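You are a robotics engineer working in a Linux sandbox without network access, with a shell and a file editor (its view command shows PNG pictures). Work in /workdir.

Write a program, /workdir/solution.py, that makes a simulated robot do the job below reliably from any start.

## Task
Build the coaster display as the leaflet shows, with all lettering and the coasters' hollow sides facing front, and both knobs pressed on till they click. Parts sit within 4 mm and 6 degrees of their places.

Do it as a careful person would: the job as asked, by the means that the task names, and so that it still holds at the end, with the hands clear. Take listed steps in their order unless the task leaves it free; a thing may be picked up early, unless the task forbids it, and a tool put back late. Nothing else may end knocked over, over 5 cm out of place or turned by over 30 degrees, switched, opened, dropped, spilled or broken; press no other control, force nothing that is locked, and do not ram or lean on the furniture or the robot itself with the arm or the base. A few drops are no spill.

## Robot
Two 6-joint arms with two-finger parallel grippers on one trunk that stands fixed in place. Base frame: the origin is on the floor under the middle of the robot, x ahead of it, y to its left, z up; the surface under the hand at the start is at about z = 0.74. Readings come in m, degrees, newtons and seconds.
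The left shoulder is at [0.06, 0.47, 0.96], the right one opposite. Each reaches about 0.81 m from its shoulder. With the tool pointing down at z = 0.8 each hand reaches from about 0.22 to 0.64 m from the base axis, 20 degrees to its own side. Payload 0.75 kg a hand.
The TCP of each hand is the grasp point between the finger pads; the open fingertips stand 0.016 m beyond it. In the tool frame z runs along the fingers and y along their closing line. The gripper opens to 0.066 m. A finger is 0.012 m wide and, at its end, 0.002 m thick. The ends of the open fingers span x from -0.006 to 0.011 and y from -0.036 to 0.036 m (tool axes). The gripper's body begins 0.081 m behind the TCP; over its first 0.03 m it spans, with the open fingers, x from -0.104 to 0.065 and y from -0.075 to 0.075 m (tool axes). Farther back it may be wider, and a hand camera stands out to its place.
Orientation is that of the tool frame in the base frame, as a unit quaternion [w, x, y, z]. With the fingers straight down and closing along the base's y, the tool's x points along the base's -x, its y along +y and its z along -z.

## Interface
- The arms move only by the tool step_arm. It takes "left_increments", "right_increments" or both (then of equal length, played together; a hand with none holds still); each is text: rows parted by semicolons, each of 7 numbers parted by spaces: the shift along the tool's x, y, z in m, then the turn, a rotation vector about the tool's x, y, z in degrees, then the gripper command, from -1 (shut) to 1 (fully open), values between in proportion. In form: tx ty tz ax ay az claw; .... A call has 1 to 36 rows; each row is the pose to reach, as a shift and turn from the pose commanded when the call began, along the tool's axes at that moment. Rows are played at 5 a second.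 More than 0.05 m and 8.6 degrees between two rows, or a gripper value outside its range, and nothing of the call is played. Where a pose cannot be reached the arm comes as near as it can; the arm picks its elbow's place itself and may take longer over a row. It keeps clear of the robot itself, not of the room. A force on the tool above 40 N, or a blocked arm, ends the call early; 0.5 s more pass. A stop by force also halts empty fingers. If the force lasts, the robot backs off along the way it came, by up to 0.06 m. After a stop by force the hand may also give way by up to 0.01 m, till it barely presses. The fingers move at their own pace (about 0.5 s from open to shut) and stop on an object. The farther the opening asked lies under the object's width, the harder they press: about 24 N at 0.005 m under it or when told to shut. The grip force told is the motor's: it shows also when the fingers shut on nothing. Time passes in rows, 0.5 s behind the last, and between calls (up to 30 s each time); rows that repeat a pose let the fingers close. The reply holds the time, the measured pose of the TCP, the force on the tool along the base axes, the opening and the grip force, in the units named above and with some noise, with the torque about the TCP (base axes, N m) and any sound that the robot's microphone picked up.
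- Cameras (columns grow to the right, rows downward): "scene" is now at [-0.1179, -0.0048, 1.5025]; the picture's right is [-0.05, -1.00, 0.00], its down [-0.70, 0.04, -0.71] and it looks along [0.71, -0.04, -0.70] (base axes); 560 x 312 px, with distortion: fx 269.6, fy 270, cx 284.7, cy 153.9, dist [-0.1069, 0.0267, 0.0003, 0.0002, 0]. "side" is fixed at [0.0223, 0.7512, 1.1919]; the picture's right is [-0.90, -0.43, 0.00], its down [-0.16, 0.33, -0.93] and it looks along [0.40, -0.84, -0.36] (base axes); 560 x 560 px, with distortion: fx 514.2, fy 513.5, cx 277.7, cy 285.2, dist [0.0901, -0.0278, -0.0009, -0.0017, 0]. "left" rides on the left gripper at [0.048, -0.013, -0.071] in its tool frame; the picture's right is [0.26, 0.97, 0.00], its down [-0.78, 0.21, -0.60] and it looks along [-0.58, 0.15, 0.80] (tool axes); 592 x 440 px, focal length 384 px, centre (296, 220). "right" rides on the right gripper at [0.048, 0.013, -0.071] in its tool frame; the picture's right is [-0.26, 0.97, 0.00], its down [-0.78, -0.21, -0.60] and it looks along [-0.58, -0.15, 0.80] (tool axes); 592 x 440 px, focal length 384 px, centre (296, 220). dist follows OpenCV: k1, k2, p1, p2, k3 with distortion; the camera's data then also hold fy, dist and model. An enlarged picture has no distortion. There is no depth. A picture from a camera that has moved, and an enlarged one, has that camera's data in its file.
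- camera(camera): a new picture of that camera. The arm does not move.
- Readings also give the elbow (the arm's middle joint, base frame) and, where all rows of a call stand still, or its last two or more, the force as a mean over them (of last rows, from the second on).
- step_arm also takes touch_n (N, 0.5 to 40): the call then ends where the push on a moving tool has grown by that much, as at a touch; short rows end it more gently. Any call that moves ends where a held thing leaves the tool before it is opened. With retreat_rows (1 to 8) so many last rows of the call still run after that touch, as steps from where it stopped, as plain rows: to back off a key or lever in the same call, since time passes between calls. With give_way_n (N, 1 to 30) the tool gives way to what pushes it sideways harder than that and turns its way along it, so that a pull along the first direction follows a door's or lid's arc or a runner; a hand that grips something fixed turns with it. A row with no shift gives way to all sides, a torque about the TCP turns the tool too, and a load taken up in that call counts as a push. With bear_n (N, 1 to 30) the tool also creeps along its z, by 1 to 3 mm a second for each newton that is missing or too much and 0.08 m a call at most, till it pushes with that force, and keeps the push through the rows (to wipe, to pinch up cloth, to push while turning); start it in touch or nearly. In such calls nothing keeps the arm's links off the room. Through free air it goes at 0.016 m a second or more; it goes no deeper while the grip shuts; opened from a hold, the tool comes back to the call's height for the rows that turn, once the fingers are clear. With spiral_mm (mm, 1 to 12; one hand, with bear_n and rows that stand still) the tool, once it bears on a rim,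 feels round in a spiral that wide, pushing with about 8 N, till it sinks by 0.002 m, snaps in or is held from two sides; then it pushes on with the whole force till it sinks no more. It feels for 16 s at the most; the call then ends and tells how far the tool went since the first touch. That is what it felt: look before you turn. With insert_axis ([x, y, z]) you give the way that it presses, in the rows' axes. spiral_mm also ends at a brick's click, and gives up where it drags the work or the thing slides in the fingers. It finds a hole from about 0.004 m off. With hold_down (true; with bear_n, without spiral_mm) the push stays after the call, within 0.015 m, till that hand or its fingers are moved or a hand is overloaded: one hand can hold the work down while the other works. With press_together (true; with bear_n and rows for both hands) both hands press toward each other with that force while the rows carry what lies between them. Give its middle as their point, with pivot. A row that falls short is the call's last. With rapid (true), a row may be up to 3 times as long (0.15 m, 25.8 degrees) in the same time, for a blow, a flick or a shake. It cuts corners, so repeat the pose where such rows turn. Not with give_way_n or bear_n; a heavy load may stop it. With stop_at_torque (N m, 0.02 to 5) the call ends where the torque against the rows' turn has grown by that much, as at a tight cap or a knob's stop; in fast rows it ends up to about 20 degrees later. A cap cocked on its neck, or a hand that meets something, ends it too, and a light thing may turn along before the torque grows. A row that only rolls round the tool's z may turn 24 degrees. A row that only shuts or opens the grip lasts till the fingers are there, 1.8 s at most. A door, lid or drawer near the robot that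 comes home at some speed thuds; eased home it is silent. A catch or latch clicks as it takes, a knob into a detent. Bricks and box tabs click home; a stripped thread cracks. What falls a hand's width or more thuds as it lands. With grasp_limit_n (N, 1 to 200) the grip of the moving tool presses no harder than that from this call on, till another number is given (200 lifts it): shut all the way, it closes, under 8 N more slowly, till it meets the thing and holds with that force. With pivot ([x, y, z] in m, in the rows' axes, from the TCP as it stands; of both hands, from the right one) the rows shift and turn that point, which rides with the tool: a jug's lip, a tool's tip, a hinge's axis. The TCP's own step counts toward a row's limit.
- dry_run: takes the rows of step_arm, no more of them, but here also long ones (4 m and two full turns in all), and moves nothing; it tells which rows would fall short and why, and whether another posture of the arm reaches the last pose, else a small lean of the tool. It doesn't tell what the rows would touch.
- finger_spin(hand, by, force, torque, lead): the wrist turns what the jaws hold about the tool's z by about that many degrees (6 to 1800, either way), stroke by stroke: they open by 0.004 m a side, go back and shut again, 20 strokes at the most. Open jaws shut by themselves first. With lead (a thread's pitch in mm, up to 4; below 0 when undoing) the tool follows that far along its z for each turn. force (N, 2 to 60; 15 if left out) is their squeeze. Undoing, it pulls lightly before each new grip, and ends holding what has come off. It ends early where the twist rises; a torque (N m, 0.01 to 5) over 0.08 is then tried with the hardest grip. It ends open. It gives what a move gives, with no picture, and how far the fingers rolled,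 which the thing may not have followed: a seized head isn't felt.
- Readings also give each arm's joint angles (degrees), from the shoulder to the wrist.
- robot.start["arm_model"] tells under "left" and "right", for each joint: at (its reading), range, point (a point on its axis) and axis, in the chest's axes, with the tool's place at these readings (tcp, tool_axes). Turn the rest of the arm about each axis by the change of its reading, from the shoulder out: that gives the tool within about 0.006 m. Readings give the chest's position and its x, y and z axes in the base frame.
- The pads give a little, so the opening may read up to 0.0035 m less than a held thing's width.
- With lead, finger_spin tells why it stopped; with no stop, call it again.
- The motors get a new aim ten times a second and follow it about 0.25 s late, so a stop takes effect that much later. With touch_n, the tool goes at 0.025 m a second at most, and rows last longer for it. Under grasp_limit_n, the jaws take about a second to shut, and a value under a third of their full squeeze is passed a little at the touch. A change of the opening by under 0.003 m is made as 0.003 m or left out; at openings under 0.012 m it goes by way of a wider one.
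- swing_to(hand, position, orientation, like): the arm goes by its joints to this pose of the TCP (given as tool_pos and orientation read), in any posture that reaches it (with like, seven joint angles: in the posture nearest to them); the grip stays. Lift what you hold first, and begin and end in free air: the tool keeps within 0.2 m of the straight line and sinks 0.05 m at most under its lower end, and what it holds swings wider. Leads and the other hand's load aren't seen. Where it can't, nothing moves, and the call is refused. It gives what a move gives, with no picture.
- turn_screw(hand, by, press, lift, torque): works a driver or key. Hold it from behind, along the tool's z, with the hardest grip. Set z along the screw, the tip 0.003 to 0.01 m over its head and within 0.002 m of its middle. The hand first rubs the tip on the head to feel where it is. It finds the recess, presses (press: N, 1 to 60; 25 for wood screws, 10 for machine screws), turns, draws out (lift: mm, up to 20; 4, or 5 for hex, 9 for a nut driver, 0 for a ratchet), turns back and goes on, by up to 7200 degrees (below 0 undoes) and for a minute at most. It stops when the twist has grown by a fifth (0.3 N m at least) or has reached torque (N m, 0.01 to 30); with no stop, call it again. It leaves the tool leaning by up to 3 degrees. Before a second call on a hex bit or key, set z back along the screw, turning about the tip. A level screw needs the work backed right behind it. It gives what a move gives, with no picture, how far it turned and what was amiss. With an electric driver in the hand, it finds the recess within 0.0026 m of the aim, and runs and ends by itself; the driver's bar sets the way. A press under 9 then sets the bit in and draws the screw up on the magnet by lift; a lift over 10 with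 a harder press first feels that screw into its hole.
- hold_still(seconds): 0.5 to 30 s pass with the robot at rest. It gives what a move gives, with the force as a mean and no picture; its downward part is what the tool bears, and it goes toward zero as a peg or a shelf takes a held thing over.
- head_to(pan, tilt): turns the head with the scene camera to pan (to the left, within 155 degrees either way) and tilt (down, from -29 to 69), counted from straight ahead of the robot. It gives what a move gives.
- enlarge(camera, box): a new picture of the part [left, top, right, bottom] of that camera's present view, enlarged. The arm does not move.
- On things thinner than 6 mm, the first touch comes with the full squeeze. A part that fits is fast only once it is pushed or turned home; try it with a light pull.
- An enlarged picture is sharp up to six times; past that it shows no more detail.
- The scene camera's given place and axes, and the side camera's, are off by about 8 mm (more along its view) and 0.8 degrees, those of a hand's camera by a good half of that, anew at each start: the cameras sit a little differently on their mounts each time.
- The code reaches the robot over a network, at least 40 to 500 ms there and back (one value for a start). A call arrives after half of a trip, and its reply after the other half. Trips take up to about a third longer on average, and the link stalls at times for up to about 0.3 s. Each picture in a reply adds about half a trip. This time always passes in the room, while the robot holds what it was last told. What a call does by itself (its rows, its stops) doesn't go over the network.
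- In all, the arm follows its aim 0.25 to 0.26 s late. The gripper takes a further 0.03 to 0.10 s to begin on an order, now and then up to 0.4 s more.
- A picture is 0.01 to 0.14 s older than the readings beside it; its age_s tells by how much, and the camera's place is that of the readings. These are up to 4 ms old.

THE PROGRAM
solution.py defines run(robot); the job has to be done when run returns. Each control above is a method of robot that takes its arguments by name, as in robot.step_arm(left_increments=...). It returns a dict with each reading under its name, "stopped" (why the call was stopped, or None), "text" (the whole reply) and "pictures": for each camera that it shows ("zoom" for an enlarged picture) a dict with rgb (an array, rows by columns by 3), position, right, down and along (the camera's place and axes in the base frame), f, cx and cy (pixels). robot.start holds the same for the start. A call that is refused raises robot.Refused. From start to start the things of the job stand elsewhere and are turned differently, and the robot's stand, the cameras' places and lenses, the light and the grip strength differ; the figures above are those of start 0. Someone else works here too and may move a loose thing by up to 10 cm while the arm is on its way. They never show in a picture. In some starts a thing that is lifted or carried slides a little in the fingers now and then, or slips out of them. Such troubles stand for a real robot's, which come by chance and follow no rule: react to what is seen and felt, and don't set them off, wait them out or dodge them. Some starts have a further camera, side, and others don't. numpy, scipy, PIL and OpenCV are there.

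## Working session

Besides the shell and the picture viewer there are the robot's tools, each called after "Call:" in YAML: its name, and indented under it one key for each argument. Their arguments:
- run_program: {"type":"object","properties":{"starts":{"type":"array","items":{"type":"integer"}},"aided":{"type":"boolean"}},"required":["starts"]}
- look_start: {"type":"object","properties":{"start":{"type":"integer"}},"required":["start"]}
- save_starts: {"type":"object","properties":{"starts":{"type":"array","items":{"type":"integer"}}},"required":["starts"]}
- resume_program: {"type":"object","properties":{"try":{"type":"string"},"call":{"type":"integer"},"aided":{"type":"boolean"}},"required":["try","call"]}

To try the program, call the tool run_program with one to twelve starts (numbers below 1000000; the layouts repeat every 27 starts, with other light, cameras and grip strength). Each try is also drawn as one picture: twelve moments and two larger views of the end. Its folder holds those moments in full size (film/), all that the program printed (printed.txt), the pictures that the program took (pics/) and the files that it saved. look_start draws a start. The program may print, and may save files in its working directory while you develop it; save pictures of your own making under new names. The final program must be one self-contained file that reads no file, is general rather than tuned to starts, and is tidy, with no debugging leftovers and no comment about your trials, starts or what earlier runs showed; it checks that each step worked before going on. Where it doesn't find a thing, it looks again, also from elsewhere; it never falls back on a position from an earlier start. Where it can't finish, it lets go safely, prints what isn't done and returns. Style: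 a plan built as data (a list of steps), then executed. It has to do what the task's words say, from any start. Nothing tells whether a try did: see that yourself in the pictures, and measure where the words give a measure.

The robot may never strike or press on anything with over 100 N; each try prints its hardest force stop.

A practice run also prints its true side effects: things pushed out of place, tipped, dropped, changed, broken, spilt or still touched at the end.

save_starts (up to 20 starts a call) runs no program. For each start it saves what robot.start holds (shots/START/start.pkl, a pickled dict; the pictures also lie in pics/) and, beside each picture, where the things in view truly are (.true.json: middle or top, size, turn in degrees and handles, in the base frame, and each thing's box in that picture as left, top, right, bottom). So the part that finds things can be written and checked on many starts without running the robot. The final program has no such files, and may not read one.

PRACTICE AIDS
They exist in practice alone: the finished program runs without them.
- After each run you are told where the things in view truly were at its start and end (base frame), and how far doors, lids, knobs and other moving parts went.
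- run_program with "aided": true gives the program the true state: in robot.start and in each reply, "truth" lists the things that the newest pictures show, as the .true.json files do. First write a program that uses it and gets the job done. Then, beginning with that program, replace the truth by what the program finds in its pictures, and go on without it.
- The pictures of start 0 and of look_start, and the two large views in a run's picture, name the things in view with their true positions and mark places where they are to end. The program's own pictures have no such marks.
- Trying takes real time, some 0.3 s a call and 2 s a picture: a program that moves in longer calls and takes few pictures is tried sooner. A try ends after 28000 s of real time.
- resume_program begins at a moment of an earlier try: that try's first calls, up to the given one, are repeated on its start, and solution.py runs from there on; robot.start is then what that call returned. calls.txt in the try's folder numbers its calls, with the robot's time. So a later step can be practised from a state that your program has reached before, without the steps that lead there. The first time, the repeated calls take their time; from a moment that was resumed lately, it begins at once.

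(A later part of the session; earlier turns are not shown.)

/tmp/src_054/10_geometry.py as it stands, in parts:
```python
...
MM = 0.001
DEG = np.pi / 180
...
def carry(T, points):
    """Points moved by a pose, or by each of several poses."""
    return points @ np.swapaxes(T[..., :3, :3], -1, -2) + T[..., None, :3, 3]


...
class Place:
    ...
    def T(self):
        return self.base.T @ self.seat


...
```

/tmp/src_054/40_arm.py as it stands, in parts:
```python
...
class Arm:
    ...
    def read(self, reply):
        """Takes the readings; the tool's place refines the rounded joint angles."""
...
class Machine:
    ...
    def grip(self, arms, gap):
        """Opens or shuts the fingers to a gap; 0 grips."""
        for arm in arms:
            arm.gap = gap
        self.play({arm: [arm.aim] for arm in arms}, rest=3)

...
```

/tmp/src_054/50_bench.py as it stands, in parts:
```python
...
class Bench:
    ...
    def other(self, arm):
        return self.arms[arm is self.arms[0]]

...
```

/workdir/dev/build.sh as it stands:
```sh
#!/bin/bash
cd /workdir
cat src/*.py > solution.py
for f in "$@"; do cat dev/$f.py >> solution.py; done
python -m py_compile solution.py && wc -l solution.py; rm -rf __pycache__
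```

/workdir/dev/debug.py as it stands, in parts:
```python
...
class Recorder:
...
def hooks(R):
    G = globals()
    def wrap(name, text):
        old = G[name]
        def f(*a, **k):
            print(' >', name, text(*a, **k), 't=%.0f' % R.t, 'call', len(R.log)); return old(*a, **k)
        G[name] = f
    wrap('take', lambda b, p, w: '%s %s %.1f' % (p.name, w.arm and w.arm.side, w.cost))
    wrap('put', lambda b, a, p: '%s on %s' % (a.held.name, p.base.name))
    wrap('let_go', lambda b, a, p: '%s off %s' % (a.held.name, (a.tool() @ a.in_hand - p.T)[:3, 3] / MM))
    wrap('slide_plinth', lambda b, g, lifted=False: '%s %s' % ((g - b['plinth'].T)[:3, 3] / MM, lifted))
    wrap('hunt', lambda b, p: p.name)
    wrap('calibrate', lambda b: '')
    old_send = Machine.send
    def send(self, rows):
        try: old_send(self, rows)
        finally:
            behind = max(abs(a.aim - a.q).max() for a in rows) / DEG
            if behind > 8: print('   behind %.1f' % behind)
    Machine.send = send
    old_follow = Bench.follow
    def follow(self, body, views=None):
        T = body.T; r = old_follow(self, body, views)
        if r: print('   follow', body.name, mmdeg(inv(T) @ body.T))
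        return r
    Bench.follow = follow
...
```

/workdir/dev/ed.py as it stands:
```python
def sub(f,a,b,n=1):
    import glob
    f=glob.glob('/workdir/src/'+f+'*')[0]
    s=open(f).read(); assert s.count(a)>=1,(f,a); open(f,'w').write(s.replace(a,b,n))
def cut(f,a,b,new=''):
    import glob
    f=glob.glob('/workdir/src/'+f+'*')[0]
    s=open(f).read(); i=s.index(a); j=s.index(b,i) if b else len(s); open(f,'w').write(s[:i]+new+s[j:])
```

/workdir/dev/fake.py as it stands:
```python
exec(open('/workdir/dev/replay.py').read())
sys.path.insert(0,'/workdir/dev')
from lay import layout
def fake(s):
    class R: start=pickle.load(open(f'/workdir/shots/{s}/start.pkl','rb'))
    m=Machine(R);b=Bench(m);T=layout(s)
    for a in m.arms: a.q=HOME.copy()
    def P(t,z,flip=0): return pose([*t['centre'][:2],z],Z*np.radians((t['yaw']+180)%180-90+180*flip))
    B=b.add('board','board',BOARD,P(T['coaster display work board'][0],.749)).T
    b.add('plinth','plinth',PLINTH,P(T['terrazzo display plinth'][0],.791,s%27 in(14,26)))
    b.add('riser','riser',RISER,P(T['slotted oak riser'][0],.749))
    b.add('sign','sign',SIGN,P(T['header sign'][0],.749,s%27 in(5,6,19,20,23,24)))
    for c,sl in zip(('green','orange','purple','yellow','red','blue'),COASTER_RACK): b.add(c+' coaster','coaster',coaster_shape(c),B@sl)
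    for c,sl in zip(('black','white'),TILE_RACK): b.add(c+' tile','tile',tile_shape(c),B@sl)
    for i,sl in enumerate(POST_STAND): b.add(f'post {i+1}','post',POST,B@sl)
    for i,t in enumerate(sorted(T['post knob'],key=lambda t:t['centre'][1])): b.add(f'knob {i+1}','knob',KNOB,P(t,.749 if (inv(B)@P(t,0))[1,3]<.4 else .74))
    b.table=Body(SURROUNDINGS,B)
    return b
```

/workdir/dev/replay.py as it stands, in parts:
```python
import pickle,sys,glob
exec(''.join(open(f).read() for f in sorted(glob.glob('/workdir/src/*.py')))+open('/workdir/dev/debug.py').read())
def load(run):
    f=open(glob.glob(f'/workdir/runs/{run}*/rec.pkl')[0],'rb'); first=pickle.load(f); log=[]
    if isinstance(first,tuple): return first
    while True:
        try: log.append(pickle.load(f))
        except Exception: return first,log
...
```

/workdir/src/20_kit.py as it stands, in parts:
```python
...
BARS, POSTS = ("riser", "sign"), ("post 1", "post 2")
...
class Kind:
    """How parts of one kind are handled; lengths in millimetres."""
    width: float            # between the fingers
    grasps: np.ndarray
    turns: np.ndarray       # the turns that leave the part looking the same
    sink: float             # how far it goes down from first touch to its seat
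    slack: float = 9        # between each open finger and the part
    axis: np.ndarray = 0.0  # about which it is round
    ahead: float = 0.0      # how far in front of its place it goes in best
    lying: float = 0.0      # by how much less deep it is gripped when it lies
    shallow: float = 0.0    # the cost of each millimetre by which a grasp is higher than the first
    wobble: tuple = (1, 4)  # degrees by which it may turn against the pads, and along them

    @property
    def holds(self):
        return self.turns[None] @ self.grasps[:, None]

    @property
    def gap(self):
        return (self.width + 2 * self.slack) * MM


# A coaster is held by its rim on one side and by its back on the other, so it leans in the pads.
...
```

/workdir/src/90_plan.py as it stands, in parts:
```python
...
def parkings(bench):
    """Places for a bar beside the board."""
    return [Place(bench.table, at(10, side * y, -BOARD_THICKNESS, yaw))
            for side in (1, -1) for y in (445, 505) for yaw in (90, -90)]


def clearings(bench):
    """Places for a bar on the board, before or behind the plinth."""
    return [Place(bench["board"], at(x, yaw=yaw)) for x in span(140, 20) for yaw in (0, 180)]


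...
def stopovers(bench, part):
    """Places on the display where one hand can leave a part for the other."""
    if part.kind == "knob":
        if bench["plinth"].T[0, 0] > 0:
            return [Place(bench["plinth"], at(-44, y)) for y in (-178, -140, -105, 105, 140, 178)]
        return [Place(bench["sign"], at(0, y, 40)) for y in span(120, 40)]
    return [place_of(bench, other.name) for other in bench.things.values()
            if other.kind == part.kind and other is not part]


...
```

```bash
cd /workdir && python - <<'EOF'
exec(open('dev/ed.py').read())
sub('90', '''    """Places on the display where one hand can leave a part for the other."""
''', '''    """Places where a hand can leave a part for the other hand, or for a fresh grip."""
    if part.kind in BARS:
        return clearings(bench) + parkings(bench)
''')
s=open('dev/debug.py').read()
s=s.replace("    wrap('hunt',","    wrap('drag', lambda b, p, w: '%s %s %.1f %s' % (p.name, w.arm.side, w.cost, w.hold[:3, 3] / MM))\n    wrap('hunt',")
open('dev/debug.py','w').write(s)
EOF
python dev/feas.py | sed 's/purpl.*//' | cut -c1-170; dev/build.sh debug t3 t9
```

```text
0: riser r 1.1, sign l 1.2, pin30, pin40, knob1 l 5.4, knob1 r 2.7, knob2 l 0.8
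1: riser r 1.1, sign l 1.2, pin40, pin40, knob1 l 5.4, knob1 r 2.7, knob2 l 0.8
2: riser r 1.1, sign l 1.2, pin30, pin40, knob1 l 5.4, knob1 r 2.7, knob2 l 0.8
3: riser l 1.1, sign r 1.2, pin40, pin50, knob1 l 5.4, knob1 r 2.7, knob2 l 0.8
4: riser l 1.4, sign l 2.3, WALL25, WALL20, post1 l 2.1, knob1 l 4.4, knob1 r 1.7, knob2 l 0.8
5: riser r 1.1, sign l 1.2, pin30, pin40, knob1 l 5.4, knob1 r 2.7, knob2 l 0.8
6: riser l 1.1, sign l 1.2, pin30, WALL30, knob1 l 2.7, knob2 l 0.8
7: riser r 1.1, sign l 1.2, pin30, pin40, knob1 l 5.4, knob1 r 2.7, knob2 l 0.8
8: riser l 3.2, sign r 1.2, WALL15, pin40, knob1 l 5.5, knob1 r 2.8, knob2 l 0.8
9: riser r 1.1, sign l 1.3, pin40, pin20, knob1 l 5.3, knob1 r 2.6, knob2 l 0.8
10: riser r 1.1, sign l 1.7, WALL35, pin40, knob1 l 4.4, knob1 r 0.9, knob2 l 0.8
11: riser r 3.5, sign l 1.2, pin40, pin30, knob1 l 5.4, knob1 r 2.7, knob2 l 0.8
12: riser l 1.1, sign r 1.2, pin30, pin40, knob1 l 5.4, knob1 r 2.7, knob2 l 0.8
13: riser r 1.1, sign l 1.2, knob1 l 1.5, pin40, pin40, knob1 l 5.4, knob1 r 2.7, knob2 l 0.8
14: riser r 1.1, sign l 1.4, pin40, pin20, knob1 l 2.0, knob1 r 0.1, knob2 l 0.8
15: riser r 1.1, sign l 1.2, pin30, pin30, knob1 l 5.4, knob1 r 2.7, knob2 l 0.8
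16: riser r 1.1, sign l 2.5, WALL35, pin40, knob1 l 4.9, knob1 r 2.2, knob2 l 0.8
17: riser r 1.1, sign l 1.3, WALL25, pin40, knob1 l 5.0, knob1 r 2.3, knob2 l 0.8
18: riser l 1.1, sign r 1.4, pin30, WALL25, knob1 l 4.4, knob2 l 0.8
19: riser r 1.1, sign l 1.2, knob1 l 1.5, pin40, pin40, knob1 l 5.4, knob1 r 2.7, knob2 l 0.8
20: riser l 1.1, sign r 1.2, pin30, pin40, knob1 l 5.4, knob1 r 2.7, knob2 l 0.8
21: riser r 1.1, sign l 1.2, knob1 l 1.5, WALL15, WALL20, knob1 l 5.4, knob1 r 2.7, knob2 l 0.8
22: riser r 1.1, sign l 2.4, knob1 l 1.5, WALL35, pin40, knob1 l 5.0, knob1 r 2.3, knob2 l 0.8
23: riser r 1.1, sign l 1.2, pin40, pin30, knob1 l 5.4, knob1 r 2.7, knob2 l 0.8
24: riser r 1.2, sign l 3.2, knob1 l 1.5, WALL35, WALL15, post1 l 2.5, knob1 l 4.5, knob1 r 1.8, knob2 l 0.8
25: riser l 1.6, sign r 1.2, pin30, pin40, knob1 l 5.4, knob1 r 2.7, knob2 l 0.8
26: riser r 1.3, sign l 2.1, pin40, pin30, white l 2.5, knob1 l 2.1, knob1 r 0.0, knob2 l 0.8
2583 solution.py
```

Call:
run_program:
  starts: [403,407,400,410,411,412]
  aided: true

```text
start 403: the program ran to its end; ended at 921 s after 506 calls; force stops 0; side effects: none; picture: runs/055_start403/film.png
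truly, at the start (base frame, m): terrazzo display plinth middle [0.497, 0.002, 0.777], turned -90.0 degrees; slotted oak riser middle [0.39, 0.045, 0.771], turned 87.0 degrees; purple display coaster middle [0.386, -0.319, 0.8], turned -90.0 degrees; blue display coaster middle [0.548, -0.302, 0.8], turned -90.0 degrees; green display coaster middle [0.278, -0.319, 0.8], turned -90.0 degrees; yellow display coaster middle [0.44, -0.303, 0.8], turned -90.0 degrees; orange display coaster middle [0.332, -0.303, 0.8], turned -90.0 degrees; red display coaster middle [0.494, -0.319, 0.8], turned -90.0 degrees; sign post middle [0.526, 0.342, 0.852], turned -90.0 degrees; sign post middle [0.526, 0.272, 0.852], turned -90.0 degrees; header sign middle [0.314, 0.011, 0.769], turned -89.0 degrees; black price tile middle [0.346, 0.306, 0.774], turned -90.0 degrees; white price tile middle [0.286, 0.306, 0.774], turned -90.0 degrees; post knob middle [0.437, 0.391, 0.762], turned 31.0 degrees; post knob middle [0.436, 0.271, 0.762], turned -90.0 degrees; coaster display work board middle [0.412, 0.001, 0.753], turned -90.0 degrees
truly, at the end (base frame, m): terrazzo display plinth middle [0.367, 0.002, 0.777], turned -90.0 degrees; slotted oak riser middle [0.404, 0.002, 0.813], turned -90.0 degrees; purple display coaster middle [0.386, -0.319, 0.8], turned -90.0 degrees; blue display coaster middle [0.548, -0.302, 0.8], turned -90.0 degrees; green display coaster middle [0.278, -0.319, 0.8], turned -90.0 degrees; yellow display coaster middle [0.44, -0.303, 0.8], turned -90.0 degrees; orange display coaster middle [0.332, -0.303, 0.8], turned -89.0 degrees; red display coaster middle [0.494, -0.319, 0.8], turned -90.0 degrees; sign post middle [0.525, 0.342, 0.852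], turned -90.0 degrees; sign post middle [0.525, 0.272, 0.852], turned -90.0 degrees; header sign middle [0.418, 0.446, 0.76], turned -180.0 degrees; black price tile middle [0.345, 0.306, 0.774], turned -90.0 degrees; white price tile middle [0.285, 0.306, 0.774], turned -90.0 degrees; post knob middle [0.437, 0.391, 0.762], turned 31.0 degrees; post knob middle [0.435, 0.271, 0.762], turned -90.0 degrees; coaster display work board middle [0.411, 0.001, 0.753], turned -90.0 degrees
Trouble: TEST riser 12. 94 | Trouble: the left hand did not close on the sign. 180 | Trouble: TEST riser 13. 370 | BUILT

start 407: the program ran to its end; ended at 538 s after 301 calls; force stops 0; side effects: none; picture: runs/055_start407/film.png
truly, at the start (base frame, m): terrazzo display plinth middle [0.501, 0.001, 0.777], turned -89.0 degrees; slotted oak riser middle [0.376, -0.001, 0.771], turned -89.0 degrees; purple display coaster middle [0.394, -0.321, 0.8], turned -89.0 degrees; blue display coaster middle [0.556, -0.302, 0.8], turned -89.0 degrees; green display coaster middle [0.286, -0.323, 0.8], turned -89.0 degrees; yellow display coaster middle [0.448, -0.304, 0.8], turned -89.0 degrees; orange display coaster middle [0.34, -0.306, 0.8], turned -89.0 degrees; red display coaster middle [0.502, -0.319, 0.8], turned -89.0 degrees; sign post middle [0.525, 0.342, 0.852], turned -89.0 degrees; sign post middle [0.526, 0.272, 0.852], turned -89.0 degrees; header sign middle [0.296, -0.002, 0.769], turned -89.0 degrees; black price tile middle [0.346, 0.303, 0.774], turned -89.0 degrees; white price tile middle [0.286, 0.302, 0.774], turned -89.0 degrees; post knob middle [0.435, 0.34, 0.762], turned -89.0 degrees; post knob middle [0.418, 0.241, 0.762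], turned -166.0 degrees; coaster display work board middle [0.416, 0.0, 0.753], turned -89.0 degrees
truly, at the end (base frame, m): terrazzo display plinth middle [0.501, 0.001, 0.777], turned -89.0 degrees; slotted oak riser middle [0.418, 0.444, 0.763], turned -179.0 degrees; purple display coaster middle [0.394, -0.321, 0.8], turned -89.0 degrees; blue display coaster middle [0.56, -0.308, 0.8], turned -89.0 degrees; green display coaster middle [0.286, -0.323, 0.8], turned -89.0 degrees; yellow display coaster middle [0.448, -0.304, 0.8], turned -89.0 degrees; orange display coaster middle [0.34, -0.306, 0.8], turned -89.0 degrees; red display coaster middle [0.498, -0.324, 0.8], turned -89.0 degrees; sign post middle [0.525, 0.341, 0.852], turned -89.0 degrees; sign post middle [0.526, 0.272, 0.852], turned -89.0 degrees; header sign middle [0.414, -0.171, 0.805], turned -47.0 degrees; black price tile middle [0.346, 0.303, 0.774], turned -89.0 degrees; white price tile middle [0.286, 0.302, 0.774], turned -89.0 degrees; post knob middle [0.435, 0.34, 0.762], turned -89.0 degrees; post knob middle [0.418, 0.241, 0.762], turned -166.0 degrees
Trouble: a move ended early: the arm did not follow. 94 | Trouble: TEST sign 13. 185 | Trouble: the sign is not where it was. 217 | Trouble: the sign has been moved. 250 | Trouble: the left hand did not close on the sign. 284 | UNDONE set_aside ('sign', 'knob 1', 'knob 2')

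start 400: the program ran to its end; ended at 1152 s after 584 calls; force stops 0; side effects: none; picture: runs/055_start400/film.png
truly, at the start (base frame, m): terrazzo display plinth middle [0.555, -0.078, 0.777], turned -92.0 degrees; slotted oak riser middle [0.43, -0.073, 0.771], turned -92.0 degrees; purple display coaster middle [0.43, -0.393, 0.8], turned -92.0 degrees; blue display coaster middle [0.593, -0.383, 0.8], turned -92.0 degrees; green display coaster middle [0.322, -0.389, 0.8], turned -92.0 degrees; yellow display coaster middle [0.485, -0.379, 0.8], turned -92.0 degrees; orange display coaster middle [0.377, -0.375, 0.8], turned -92.0 degrees; red display coaster middle [0.538, -0.397, 0.8], turned -92.0 degrees; sign post middle [0.598, 0.261, 0.852], turned -92.0 degrees; sign post middle [0.595, 0.191, 0.852], turned -92.0 degrees; header sign middle [0.343, 0.004, 0.769], turned -105.0 degrees; black price tile middle [0.417, 0.233, 0.774], turned -92.0 degrees; white price tile middle [0.357, 0.235, 0.774], turned -92.0 degrees; post knob middle [0.482, 0.37, 0.753], turned -60.0 degrees; post knob middle [0.489, 0.168, 0.762], turned 67.0 degrees; coaster display work board middle [0.47, -0.074, 0.753], turned -92.0 degrees
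truly, at the end (base frame, m): terrazzo display plinth middle [0.377, -0.038, 0.777], turned -90.0 degrees; slotted oak riser middle [0.414, -0.038, 0.813], turned -90.0 degrees; purple display coaster middle [0.429, -0.393, 0.8], turned -92.0 degrees; blue display coaster middle [0.596, -0.383, 0.8], turned -92.0 degrees; green display coaster middle [0.321, -0.388, 0.8], turned -92.0 degrees; yellow display coaster middle [0.484, -0.379, 0.8], turned -92.0 degrees; orange display coaster middle [0.376, -0.374, 0.8], turned -92.0 degrees; red display coaster middle [0.538, -0.397, 0.8], turned -92.0 degrees; sign post middle [0.597, 0.261, 0.852], turned -92.0 degrees; sign post middle [0.594, 0.192, 0.852], turned -92.0 degrees; header sign middle [0.498, 0.429, 0.76], turned 178.0 degrees; black price tile middle [0.416, 0.234, 0.774], turned -92.0 degrees; white price tile middle [0.356, 0.236, 0.774], turned -92.0 degrees; post knob middle [0.482, 0.37, 0.753], turned -60.0 degrees; post knob middle [0.524, 0.255, 0.762], turned 73.0 degrees; coaster display work board middle [0.469, -0.074, 0.753], turned -92.0 degrees
Trouble: TEST riser 13. 95 | Trouble: a move ended early: stopped in row 5 (right hand): the held thing left the tool;  | Trouble: TEST sign 4. 235 | Trouble: TEST riser 1. 509 | BUILT

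start 410: the program ran to its end; ended at 632 s after 414 calls; force stops 0; side effects: none; picture: runs/055_start410/film.png
truly, at the start (base frame, m): terrazzo display plinth middle [0.492, -0.001, 0.777], turned -90.0 degrees; slotted oak riser middle [0.367, -0.001, 0.771], turned -90.0 degrees; purple display coaster middle [0.381, -0.321, 0.8], turned -90.0 degrees; blue display coaster middle [0.543, -0.305, 0.8], turned -90.0 degrees; green display coaster middle [0.273, -0.322, 0.8], turned -90.0 degrees; yellow display coaster middle [0.435, -0.305, 0.8], turned -90.0 degrees; orange display coaster middle [0.327, -0.306, 0.8], turned -90.0 degrees; red display coaster middle [0.489, -0.321, 0.8], turned -90.0 degrees; sign post middle [0.521, 0.339, 0.852], turned -90.0 degrees; sign post middle [0.521, 0.269, 0.852], turned -90.0 degrees; header sign middle [0.277, 0.026, 0.769], turned 103.0 degrees; black price tile middle [0.341, 0.304, 0.774], turned -90.0 degrees; white price tile middle [0.281, 0.303, 0.774], turned -90.0 degrees; post knob middle [0.438, 0.358, 0.762], turned -23.0 degrees; post knob middle [0.431, 0.269, 0.762], turned -90.0 degrees; coaster display work board middle [0.407, -0.001, 0.753], turned -90.0 degrees
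truly, at the end (base frame, m): terrazzo display plinth middle [0.492, -0.001, 0.777], turned -90.0 degrees; slotted oak riser middle [0.415, 0.442, 0.763], turned -180.0 degrees; purple display coaster middle [0.382, -0.321, 0.8], turned -90.0 degrees; blue display coaster middle [0.548, -0.305, 0.8], turned -89.0 degrees; green display coaster middle [0.274, -0.322, 0.8], turned -90.0 degrees; yellow display coaster middle [0.435, -0.305, 0.8], turned -90.0 degrees; orange display coaster middle [0.327, -0.306, 0.8], turned -90.0 degrees; red display coaster middle [0.49, -0.327, 0.8], turned -89.0 degrees; sign post middle [0.521, 0.339, 0.852], turned -90.0 degrees; sign post middle [0.521, 0.269, 0.852], turned -90.0 degrees; header sign middle [0.249, 0.02, 0.759], turned 102.0 degrees; black price tile middle [0.341, 0.304, 0.774], turned -90.0 degrees; white price tile middle [0.281, 0.303, 0.774], turned -90.0 degrees; post knob middle [0.438, 0.358, 0.762], turned -23.0 degrees; post knob middle [0.431, 0.269, 0.762], turned -90.0 degrees
Trouble: TEST riser 14. 94 | Trouble: the hands cannot pass the riser between them. 143 | Trouble: the hands cannot pass the riser between them. 204 | Trouble: the sign is not where it was. 324 | Trouble: the sign is not where it was. 348 | Trouble: the sign is not where it was. 372 | Trouble: the sign is not where it was. 396 | UNDONE set_aside ('sign', 'knob 1', 'knob 2')

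start 411: the program ran to its end; ended at 406 s after 199 calls; force stops 0; side effects: none; picture: runs/055_start411/film.png
truly, at the start (base frame, m): terrazzo display plinth middle [0.539, 0.085, 0.777], turned -91.0 degrees; slotted oak riser middle [0.414, 0.088, 0.771], turned -91.0 degrees; purple display coaster middle [0.42, -0.232, 0.8], turned -91.0 degrees; blue display coaster middle [0.582, -0.22, 0.8], turned -91.0 degrees; green display coaster middle [0.312, -0.23, 0.8], turned -91.0 degrees; yellow display coaster middle [0.474, -0.217, 0.8], turned -91.0 degrees; orange display coaster middle [0.366, -0.215, 0.8], turned -91.0 degrees; red display coaster middle [0.528, -0.235, 0.8], turned -91.0 degrees; sign post middle [0.575, 0.425, 0.852], turned -91.0 degrees; sign post middle [0.574, 0.355, 0.852], turned -91.0 degrees; header sign middle [0.347, 0.134, 0.769], turned 92.0 degrees; black price tile middle [0.395, 0.393, 0.774], turned -91.0 degrees; white price tile middle [0.335, 0.395, 0.774], turned -91.0 degrees; post knob middle [0.485, 0.426, 0.762], turned -91.0 degrees; post knob middle [0.498, 0.317, 0.762], turned 67.0 degrees; coaster display work board middle [0.454, 0.087, 0.753], turned -91.0 degrees
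truly, at the end (base frame, m): terrazzo display plinth middle [0.539, 0.085, 0.777], turned -91.0 degrees; slotted oak riser middle [0.376, -0.035, 0.781], turned -114.0 degrees; purple display coaster middle [0.42, -0.232, 0.8], turned -91.0 degrees; blue display coaster middle [0.582, -0.22, 0.8], turned -91.0 degrees; green display coaster middle [0.312, -0.233, 0.8], turned -90.0 degrees; yellow display coaster middle [0.474, -0.217, 0.8], turned -91.0 degrees; orange display coaster middle [0.37, -0.221, 0.8], turned -91.0 degrees; red display coaster middle [0.528, -0.234, 0.8], turned -91.0 degrees; sign post middle [0.576, 0.425, 0.852], turned -91.0 degrees; sign post middle [0.574, 0.355, 0.852], turned -91.0 degrees; header sign middle [0.32, 0.134, 0.759], turned 91.0 degrees; black price tile middle [0.395, 0.393, 0.774], turned -91.0 degrees; white price tile middle [0.335, 0.395, 0.774], turned -91.0 degrees; post knob middle [0.486, 0.427, 0.762], turned -91.0 degrees; post knob middle [0.498, 0.317, 0.762], turned 67.0 degrees
Trouble: TEST riser 12. 92 | Trouble: the riser is not where it was. 125 | Trouble: the right hand does not get to the riser. 153 | Trouble: the right hand does not get to the riser. 181 | UNDONE set_aside ('riser', 'sign', 'knob 1', 'knob 2')

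start 412: the program ran to its end; ended at 985 s after 550 calls; force stops 0; side effects: cd knob0 on the floor; picture: runs/055_start412/film.png
truly, at the start (base frame, m): terrazzo display plinth middle [0.503, -0.013, 0.777], turned -89.0 degrees; slotted oak riser middle [0.378, -0.014, 0.771], turned -89.0 degrees; purple display coaster middle [0.394, -0.334, 0.8], turned -89.0 degrees; blue display coaster middle [0.556, -0.316, 0.8], turned -89.0 degrees; green display coaster middle [0.286, -0.335, 0.8], turned -89.0 degrees; yellow display coaster middle [0.448, -0.317, 0.8], turned -89.0 degrees; orange display coaster middle [0.34, -0.318, 0.8], turned -89.0 degrees; red display coaster middle [0.502, -0.333, 0.8], turned -89.0 degrees; sign post middle [0.529, 0.327, 0.852], turned -89.0 degrees; sign post middle [0.53, 0.257, 0.852], turned -89.0 degrees; header sign middle [0.298, -0.015, 0.769], turned -89.0 degrees; black price tile middle [0.35, 0.291, 0.774], turned -89.0 degrees; white price tile middle [0.29, 0.29, 0.774], turned -89.0 degrees; post knob middle [0.4, 0.43, 0.753], turned -165.0 degrees; post knob middle [0.44, 0.257, 0.762], turned -89.0 degrees; coaster display work board middle [0.418, -0.014, 0.753], turned -89.0 degrees
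truly, at the end (base frame, m): terrazzo display plinth middle [0.369, -0.005, 0.777], turned -85.0 degrees; slotted oak riser middle [0.406, -0.002, 0.813], turned -85.0 degrees; purple display coaster middle [0.393, -0.334, 0.8], turned -89.0 degrees; blue display coaster middle [0.555, -0.316, 0.8], turned -89.0 degrees; green display coaster middle [0.285, -0.335, 0.8], turned -89.0 degrees; yellow display coaster middle [0.447, -0.317, 0.8], turned -89.0 degrees; orange display coaster middle [0.339, -0.318, 0.8], turned -89.0 degrees; red display coaster middle [0.501, -0.333, 0.8], turned -89.0 degrees; sign post middle [0.529, 0.328, 0.852], turned -89.0 degrees; sign post middle [0.529, 0.258, 0.852], turned -89.0 degrees; header sign middle [0.431, -0.458, 0.76], turned 1.0 degrees; black price tile middle [0.349, 0.291, 0.774], turned -89.0 degrees; white price tile middle [0.289, 0.29, 0.774], turned -89.0 degrees; post knob middle [0.341, 0.723, 0.013], turned -67.0 degrees; post knob middle [0.439, 0.257, 0.762], turned -89.0 degrees; coaster display work board middle [0.417, -0.014, 0.753], turned -89.0 degrees
Trouble: TEST riser 14. 93 | Trouble: the right hand did not close on the sign. 212 | Trouble: TEST riser 12. 403 | BUILT
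```

```bash
cd /workdir && cat dev/looks.py; for s in 407 410 411; do echo "== $s"; grep -v "creep\|push" runs/055_start$s/log.txt | tail -n +3 | cut -c1-130 | tail -32; done
```

```text
import sys,glob,pickle,cv2,numpy as np
# usage: looks.py run i j k ...
L=pickle.load(open(glob.glob(f'/workdir/runs/{sys.argv[1]}*/looks.pkl')[0],'rb'))
ims=[cv2.imdecode(L[int(i)],1) for i in sys.argv[2:]]
W=max(i.shape[1] for i in ims); ims=[cv2.copyMakeBorder(i,0,0,0,W-i.shape[1],0) for i in ims]
c=2 if len(ims)>3 else 1
ims+=[ims[0]*0]*(-len(ims)%c)
cv2.imwrite('/workdir/dev/a.png',np.vstack([np.hstack(ims[i:i+c]) for i in range(0,len(ims),c)]))
== 407
   look 1 riser 0.97 part [ 2.19 -2.09  0.23 -1.1  -0.19 -0.01] arm [ 0.97 -0.98  0.16]
 > put riser on  t=186 call 92
Trouble: a move ended early: the arm did not follow. 94
 > hunt riser t=202 call 111
 > take riser left 1.1 t=244 call 123
   look 2 riser 1.00 part [-0.34  0.11 -0.   -0.    0.    0.04] arm [-0.22 -1.08 -0.64]
   look 3 riser 0.97 part [ 0.97 -0.66 -0.3  -1.29 -0.1  -0.1 ] arm [ 0.49 -0.04 -0.39]
 > put riser on  t=283 call 142
   look 4 riser 0.99 part [ 0.83  0.6  -0.57  0.14  0.15 -0.17] arm [ 0.59 -0.99  0.01]
   look 5 riser 0.94 part [ 1.27  0.47 -0.19  0.26 -0.07 -0.27] arm [ 0.43 -1.22 -0.18]
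   look 6 riser 1.00 part [ 0.93  0.6  -0.12 -0.21 -0.06  0.01] arm [ 0.38 -0.85 -0.14]
 > let_go riser off [ 0.33 -0.84 -0.19] t=311 call 158
   look 7 riser 0.99 part [ 0.85  0.31 -0.   -0.   -0.   -0.13] arm [ 0.75 -0.7   0.19]
 > take sign right 1.2 t=317 call 164
   look 8 sign 1.00 part [ 0.11  0.13  0.   -0.   -0.    0.01] arm [-0.4   1.05 -0.03]
   look 9 sign 0.99 part [ 0.78  0.51  0.34  0.82 -0.44 -0.27] arm [-0.79  0.61  0.01]
 > put sign on  t=350 call 183
Trouble: TEST sign 13. 185
 > hunt sign t=368 call 202
 > take sign left 1.4 t=406 call 214
   follow sign [-4.63  4.66 -3.4   0.05 -0.09  0.06]
Trouble: the sign is not where it was. 217
 > take sign left 1.2 t=438 call 236
   look 10 sign 0.93 part [ 0.27  0.   -0.35  0.46 -0.26  0.84] arm [-2.13 -1.95 -0.18]
   follow sign [-6.75 -0.02 -1.5   0.16 -0.16 -0.93]
Trouble: the sign has been moved. 250
 > take sign left 0.9 t=484 call 269
   look 11 sign 0.91 part [ 0.1   0.23 -0.21 -0.05 -0.11 -0.07] arm [-2.13 -1.89 -0.09]
Trouble: the left hand did not close on the sign. 284
UNDONE set_aside ('sign', 'knob 1', 'knob 2')
 cpu 96.142920148
== 410
   look 13 riser 0.85 part [ 2.59  6.13  1.78  2.6   0.89 -1.17] arm [-0.83 -0.3  -0.2 ]
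 > take riser right 0.1 t=390 call 246
   look 14 riser 0.84 part [0.15 1.66 1.32 2.45 1.95 0.3 ] arm [-0.45 -0.56 -0.18]
   look 15 riser 0.97 part [-0.7  -4.84 -9.52 -4.57  0.42  0.7 ] arm [-0.65  0.23 -0.12]
   look 16 riser 0.99 part [-2.12 -1.38  0.03 -1.43  0.86 -0.46] arm [-1.81 -0.13  0.49]
   look 17 riser 1.00 part [-0.33  0.76  0.81  0.03  1.3  -0.1 ] arm [-0.01 -0.58  1.23]
   look 18 riser 0.99 part [ 1.14  0.15 -0.35 -0.27 -0.36 -0.26] arm [ 0.34 -0.67 -1.29]
 > put riser on  t=461 call 285
   look 19 riser 1.00 part [ 0.11  0.6  -0.46  0.2   0.77 -0.14] arm [ 0.56 -0.76  0.01]
   look 20 riser 0.92 part [ 0.33 -0.14  0.11 -0.01 -0.12 -0.09] arm [ 0.04 -0.26  0.03]
   look 21 riser 0.99 part [0.36 0.69 0.5  0.49 0.42 0.11] arm [ 0.27 -0.39  0.29]
 > let_go riser off [ 0.19 -0.9  -0.21] t=482 call 301
   look 22 riser 0.99 part [ 1.15  0.45 -0.   -0.    0.   -0.03] arm [ 0.6  -0.24 -0.15]
 > hunt riser t=488 call 306
 > take sign right 8.8 t=520 call 319
   look 23 sign 0.33 part [ 4.76 -0.09  0.   -0.    0.   -1.69] arm [-0.65  0.27  0.4 ]
Trouble: the sign is not where it was. 324
   follow sign [-4.64 -0.21  0.    0.   -0.    1.66]
 > take sign right 8.8 t=546 call 343
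   look 24 sign 0.33 part [ 4.74  0.01  0.   -0.    0.   -1.66] arm [-0.89  0.13  0.18]
Trouble: the sign is not where it was. 348
   follow sign [-4.59 -0.12 -0.    0.   -0.    1.66]
 > take sign right 8.8 t=572 call 367
   look 25 sign 0.33 part [ 4.5  0.  -0.  -0.  -0.  -1.7] arm [-0.92 -0.29  0.32]
Trouble: the sign is not where it was. 372
   follow sign [-4.34 -0.28  0.    0.   -0.    1.7 ]
 > take sign right 8.8 t=598 call 391
   look 26 sign 0.32 part [ 4.42  0.01 -0.   -0.   -0.   -1.7 ] arm [-1.08  0.01  0.13]
Trouble: the sign is not where it was. 396
   follow sign [-4.28 -0.25  0.    0.   -0.    1.7 ]
UNDONE set_aside ('sign', 'knob 1', 'knob 2')
 cpu 129.86866253600002
== 411
   look 0 riser 1.00 part [-0.24  0.17 -0.   -0.    0.   -0.03] arm [-0.01  0.12 -1.05]
   look 1 riser 0.99 part [ 0.14 -0.74  0.15 -0.85  0.12  0.16] arm [ 0.96 -0.36 -0.26]
 > put riser on  t=207 call 90
Trouble: TEST riser 12. 92
   follow sign [30.45 -2.22 -0.    0.   -0.   -1.  ]
 > hunt riser t=228 call 109
 > take riser left 1.1 t=276 call 122
   follow riser [ 4.83  2.82 -8.86  3.05  1.3   2.15]
Trouble: the riser is not where it was. 125
 > take riser right 1.2 t=306 call 144
   look 2 riser 0.93 part [-0.29  0.12  0.    0.   -0.   -0.11] arm [ 0.41 -0.66  0.4 ]
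Trouble: the right hand does not get to the riser. 153
 > take riser right 1.2 t=350 call 172
   look 3 riser 0.93 part [-0.37  0.04  0.   -0.    0.   -0.19] arm [1.29 0.11 1.07]
Trouble: the right hand does not get to the riser. 181
UNDONE set_aside ('riser', 'sign', 'knob 1', 'knob 2')
 cpu 76.128338259
```

```bash
cd /workdir && python - <<'EOF'
import glob,pickle,cv2,numpy as np
ims=[]
for r,idx in (('055_start407',(10,11)),('055_start410',(23,9)),('055_start411',(2,3))):
    L=pickle.load(open(f'runs/{r}/looks.pkl','rb'))
    ims+=[cv2.imdecode(L[i],1) for i in idx]
W=max(i.shape[1] for i in ims); ims=[cv2.copyMakeBorder(i,0,0,0,W-i.shape[1],0) for i in ims]
cv2.imwrite('dev/a.png',np.vstack([np.hstack(ims[i:i+2]) for i in range(0,6,2)]))
EOF
grep -v "creep\|push" runs/055_start410/log.txt | cut -c1-130 | head -24
```

```text
 > take riser right 1.1 t=141 call 73
   look 0 riser 1.00 part [-0.02  0.03  0.    0.    0.    0.01] arm [-0.8  -0.09 -0.48]
   look 1 riser 0.97 part [-0.45  0.4  -0.14  0.76  0.08 -0.05] arm [-1.08  0.05 -0.11]
 > put riser on  t=182 call 92
Trouble: TEST riser 14. 94
   follow sign [29.93 -7.18 -0.    0.    0.   -0.32]
 > hunt riser t=199 call 111
 > take riser right 0.1 t=239 call 124
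   look 2 riser 0.95 part [ 0.17  0.12 -0.12 -0.06 -0.94  0.05] arm [-0.26 -0.65 -0.32]
   look 3 riser 0.95 part [-0.98 -0.13  0.24  0.16  0.17 -0.26] arm [-1.03 -0.31  0.25]
Trouble: the hands cannot pass the riser between them. 143
 > put riser on  t=284 call 146
   look 4 riser 0.94 part [-0.99  0.1   0.43  0.02  0.19 -0.14] arm [-0.82 -0.61 -0.05]
   look 5 riser 0.98 part [-0.8   0.33  0.33 -0.   -0.08  0.15] arm [-0.81 -0.39 -0.12]
   look 6 riser 0.98 part [-0.67  0.05  0.61  0.16  0.72  0.14] arm [-0.41 -0.17  0.1 ]
 > let_go riser off [-0.05  0.98  0.2 ] t=300 call 162
   look 7 riser 0.95 part [-0.05  1.07  0.14  0.2   0.02  0.27] arm [-0.59 -0.47 -0.29]
 > take riser right 0.1 t=315 call 186
   look 8 riser 0.96 part [-0.03  0.46  0.28  0.31  0.17 -0.02] arm [-0.45 -0.52 -0.15]
   look 9 riser 0.95 part [ 0.02  0.    0.3   0.15 -0.09 -0.06] arm [-0.84 -0.14  0.29]
Trouble: the hands cannot pass the riser between them. 204
 > put riser on  t=359 call 207
   look 10 riser 0.95 part [-0.73  0.18  0.52  0.03  0.23 -0.14] arm [-0.71 -0.41  0.16]
   look 11 riser 0.98 part [-0.53  0.06  0.67 -0.03 -0.12 -0.08] arm [-0.78 -0.44  0.29]
```

View /workdir/dev/a.png

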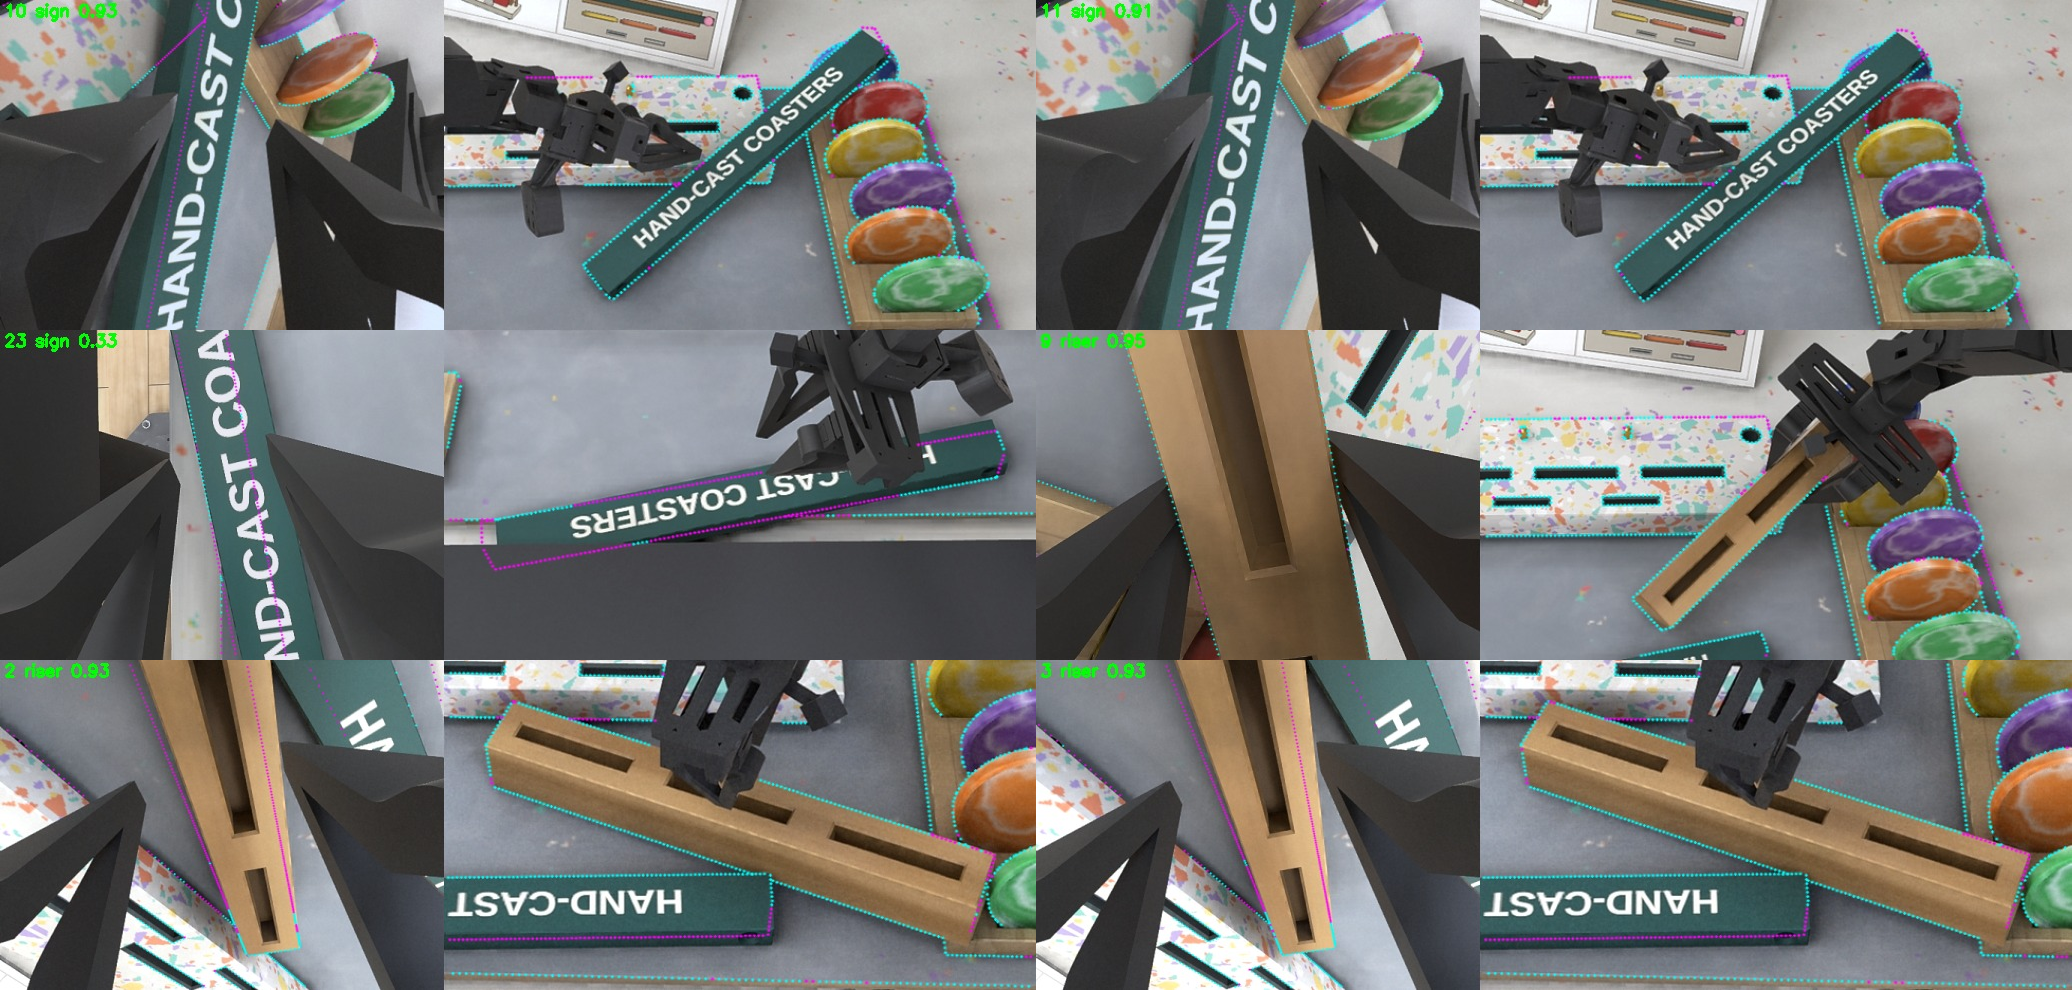

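```bash
cd /workdir && python - <<'EOF'
exec(open('dev/ed.py').read())
sub('10', '''    @property
    def middle(self):
        return carry(self.T, self.shape.middle[None])[0]
''', '''    @property
    def propped(self):
        """Whether it rests with one end higher than the other."""
        return abs(self.T[2, 1]) > 1.5 * DEG

    @property
    def middle(self):
        return carry(self.T, self.shape.middle[None])[0]
''')
EOF
grep -n "upright" src/*.py | cut -c1-150
```

```text
src/10_geometry.py:54:    """An upright pose, from millimetres and degrees."""
src/10_geometry.py:172:    def upright(self):
src/50_bench.py:86:        if body.upright:
src/50_bench.py:145:            body.kind in ("plinth", *BARS) or not body.upright)
src/50_bench.py:164:        turn = 0 if body.kind == "knob" and body.upright else 34
src/50_bench.py:340:        if not body.upright or body.base is None:
src/90_plan.py:68:    """Makes sure that a loose part is where the model has it, and that a bar stands upright."""
src/90_plan.py:80:    if part.kind in BARS and not part.upright:
src/90_plan.py:82:        set_upright(bench, part, bar_spots(bench, part, parkings(bench)) + spots)
src/90_plan.py:105:    kind = KINDS[bar.kind] if bar.upright else fallen_grasp(bar)
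src/90_plan.py:114:def set_upright(bench, part, spots):
src/90_plan.py:126:    if not part.upright:
src/90_plan.py:178:        if part.kind in ("post", "tile") and not part.upright:
src/90_plan.py:181:            set_upright(bench, part, [(place, 0), *spots])
```

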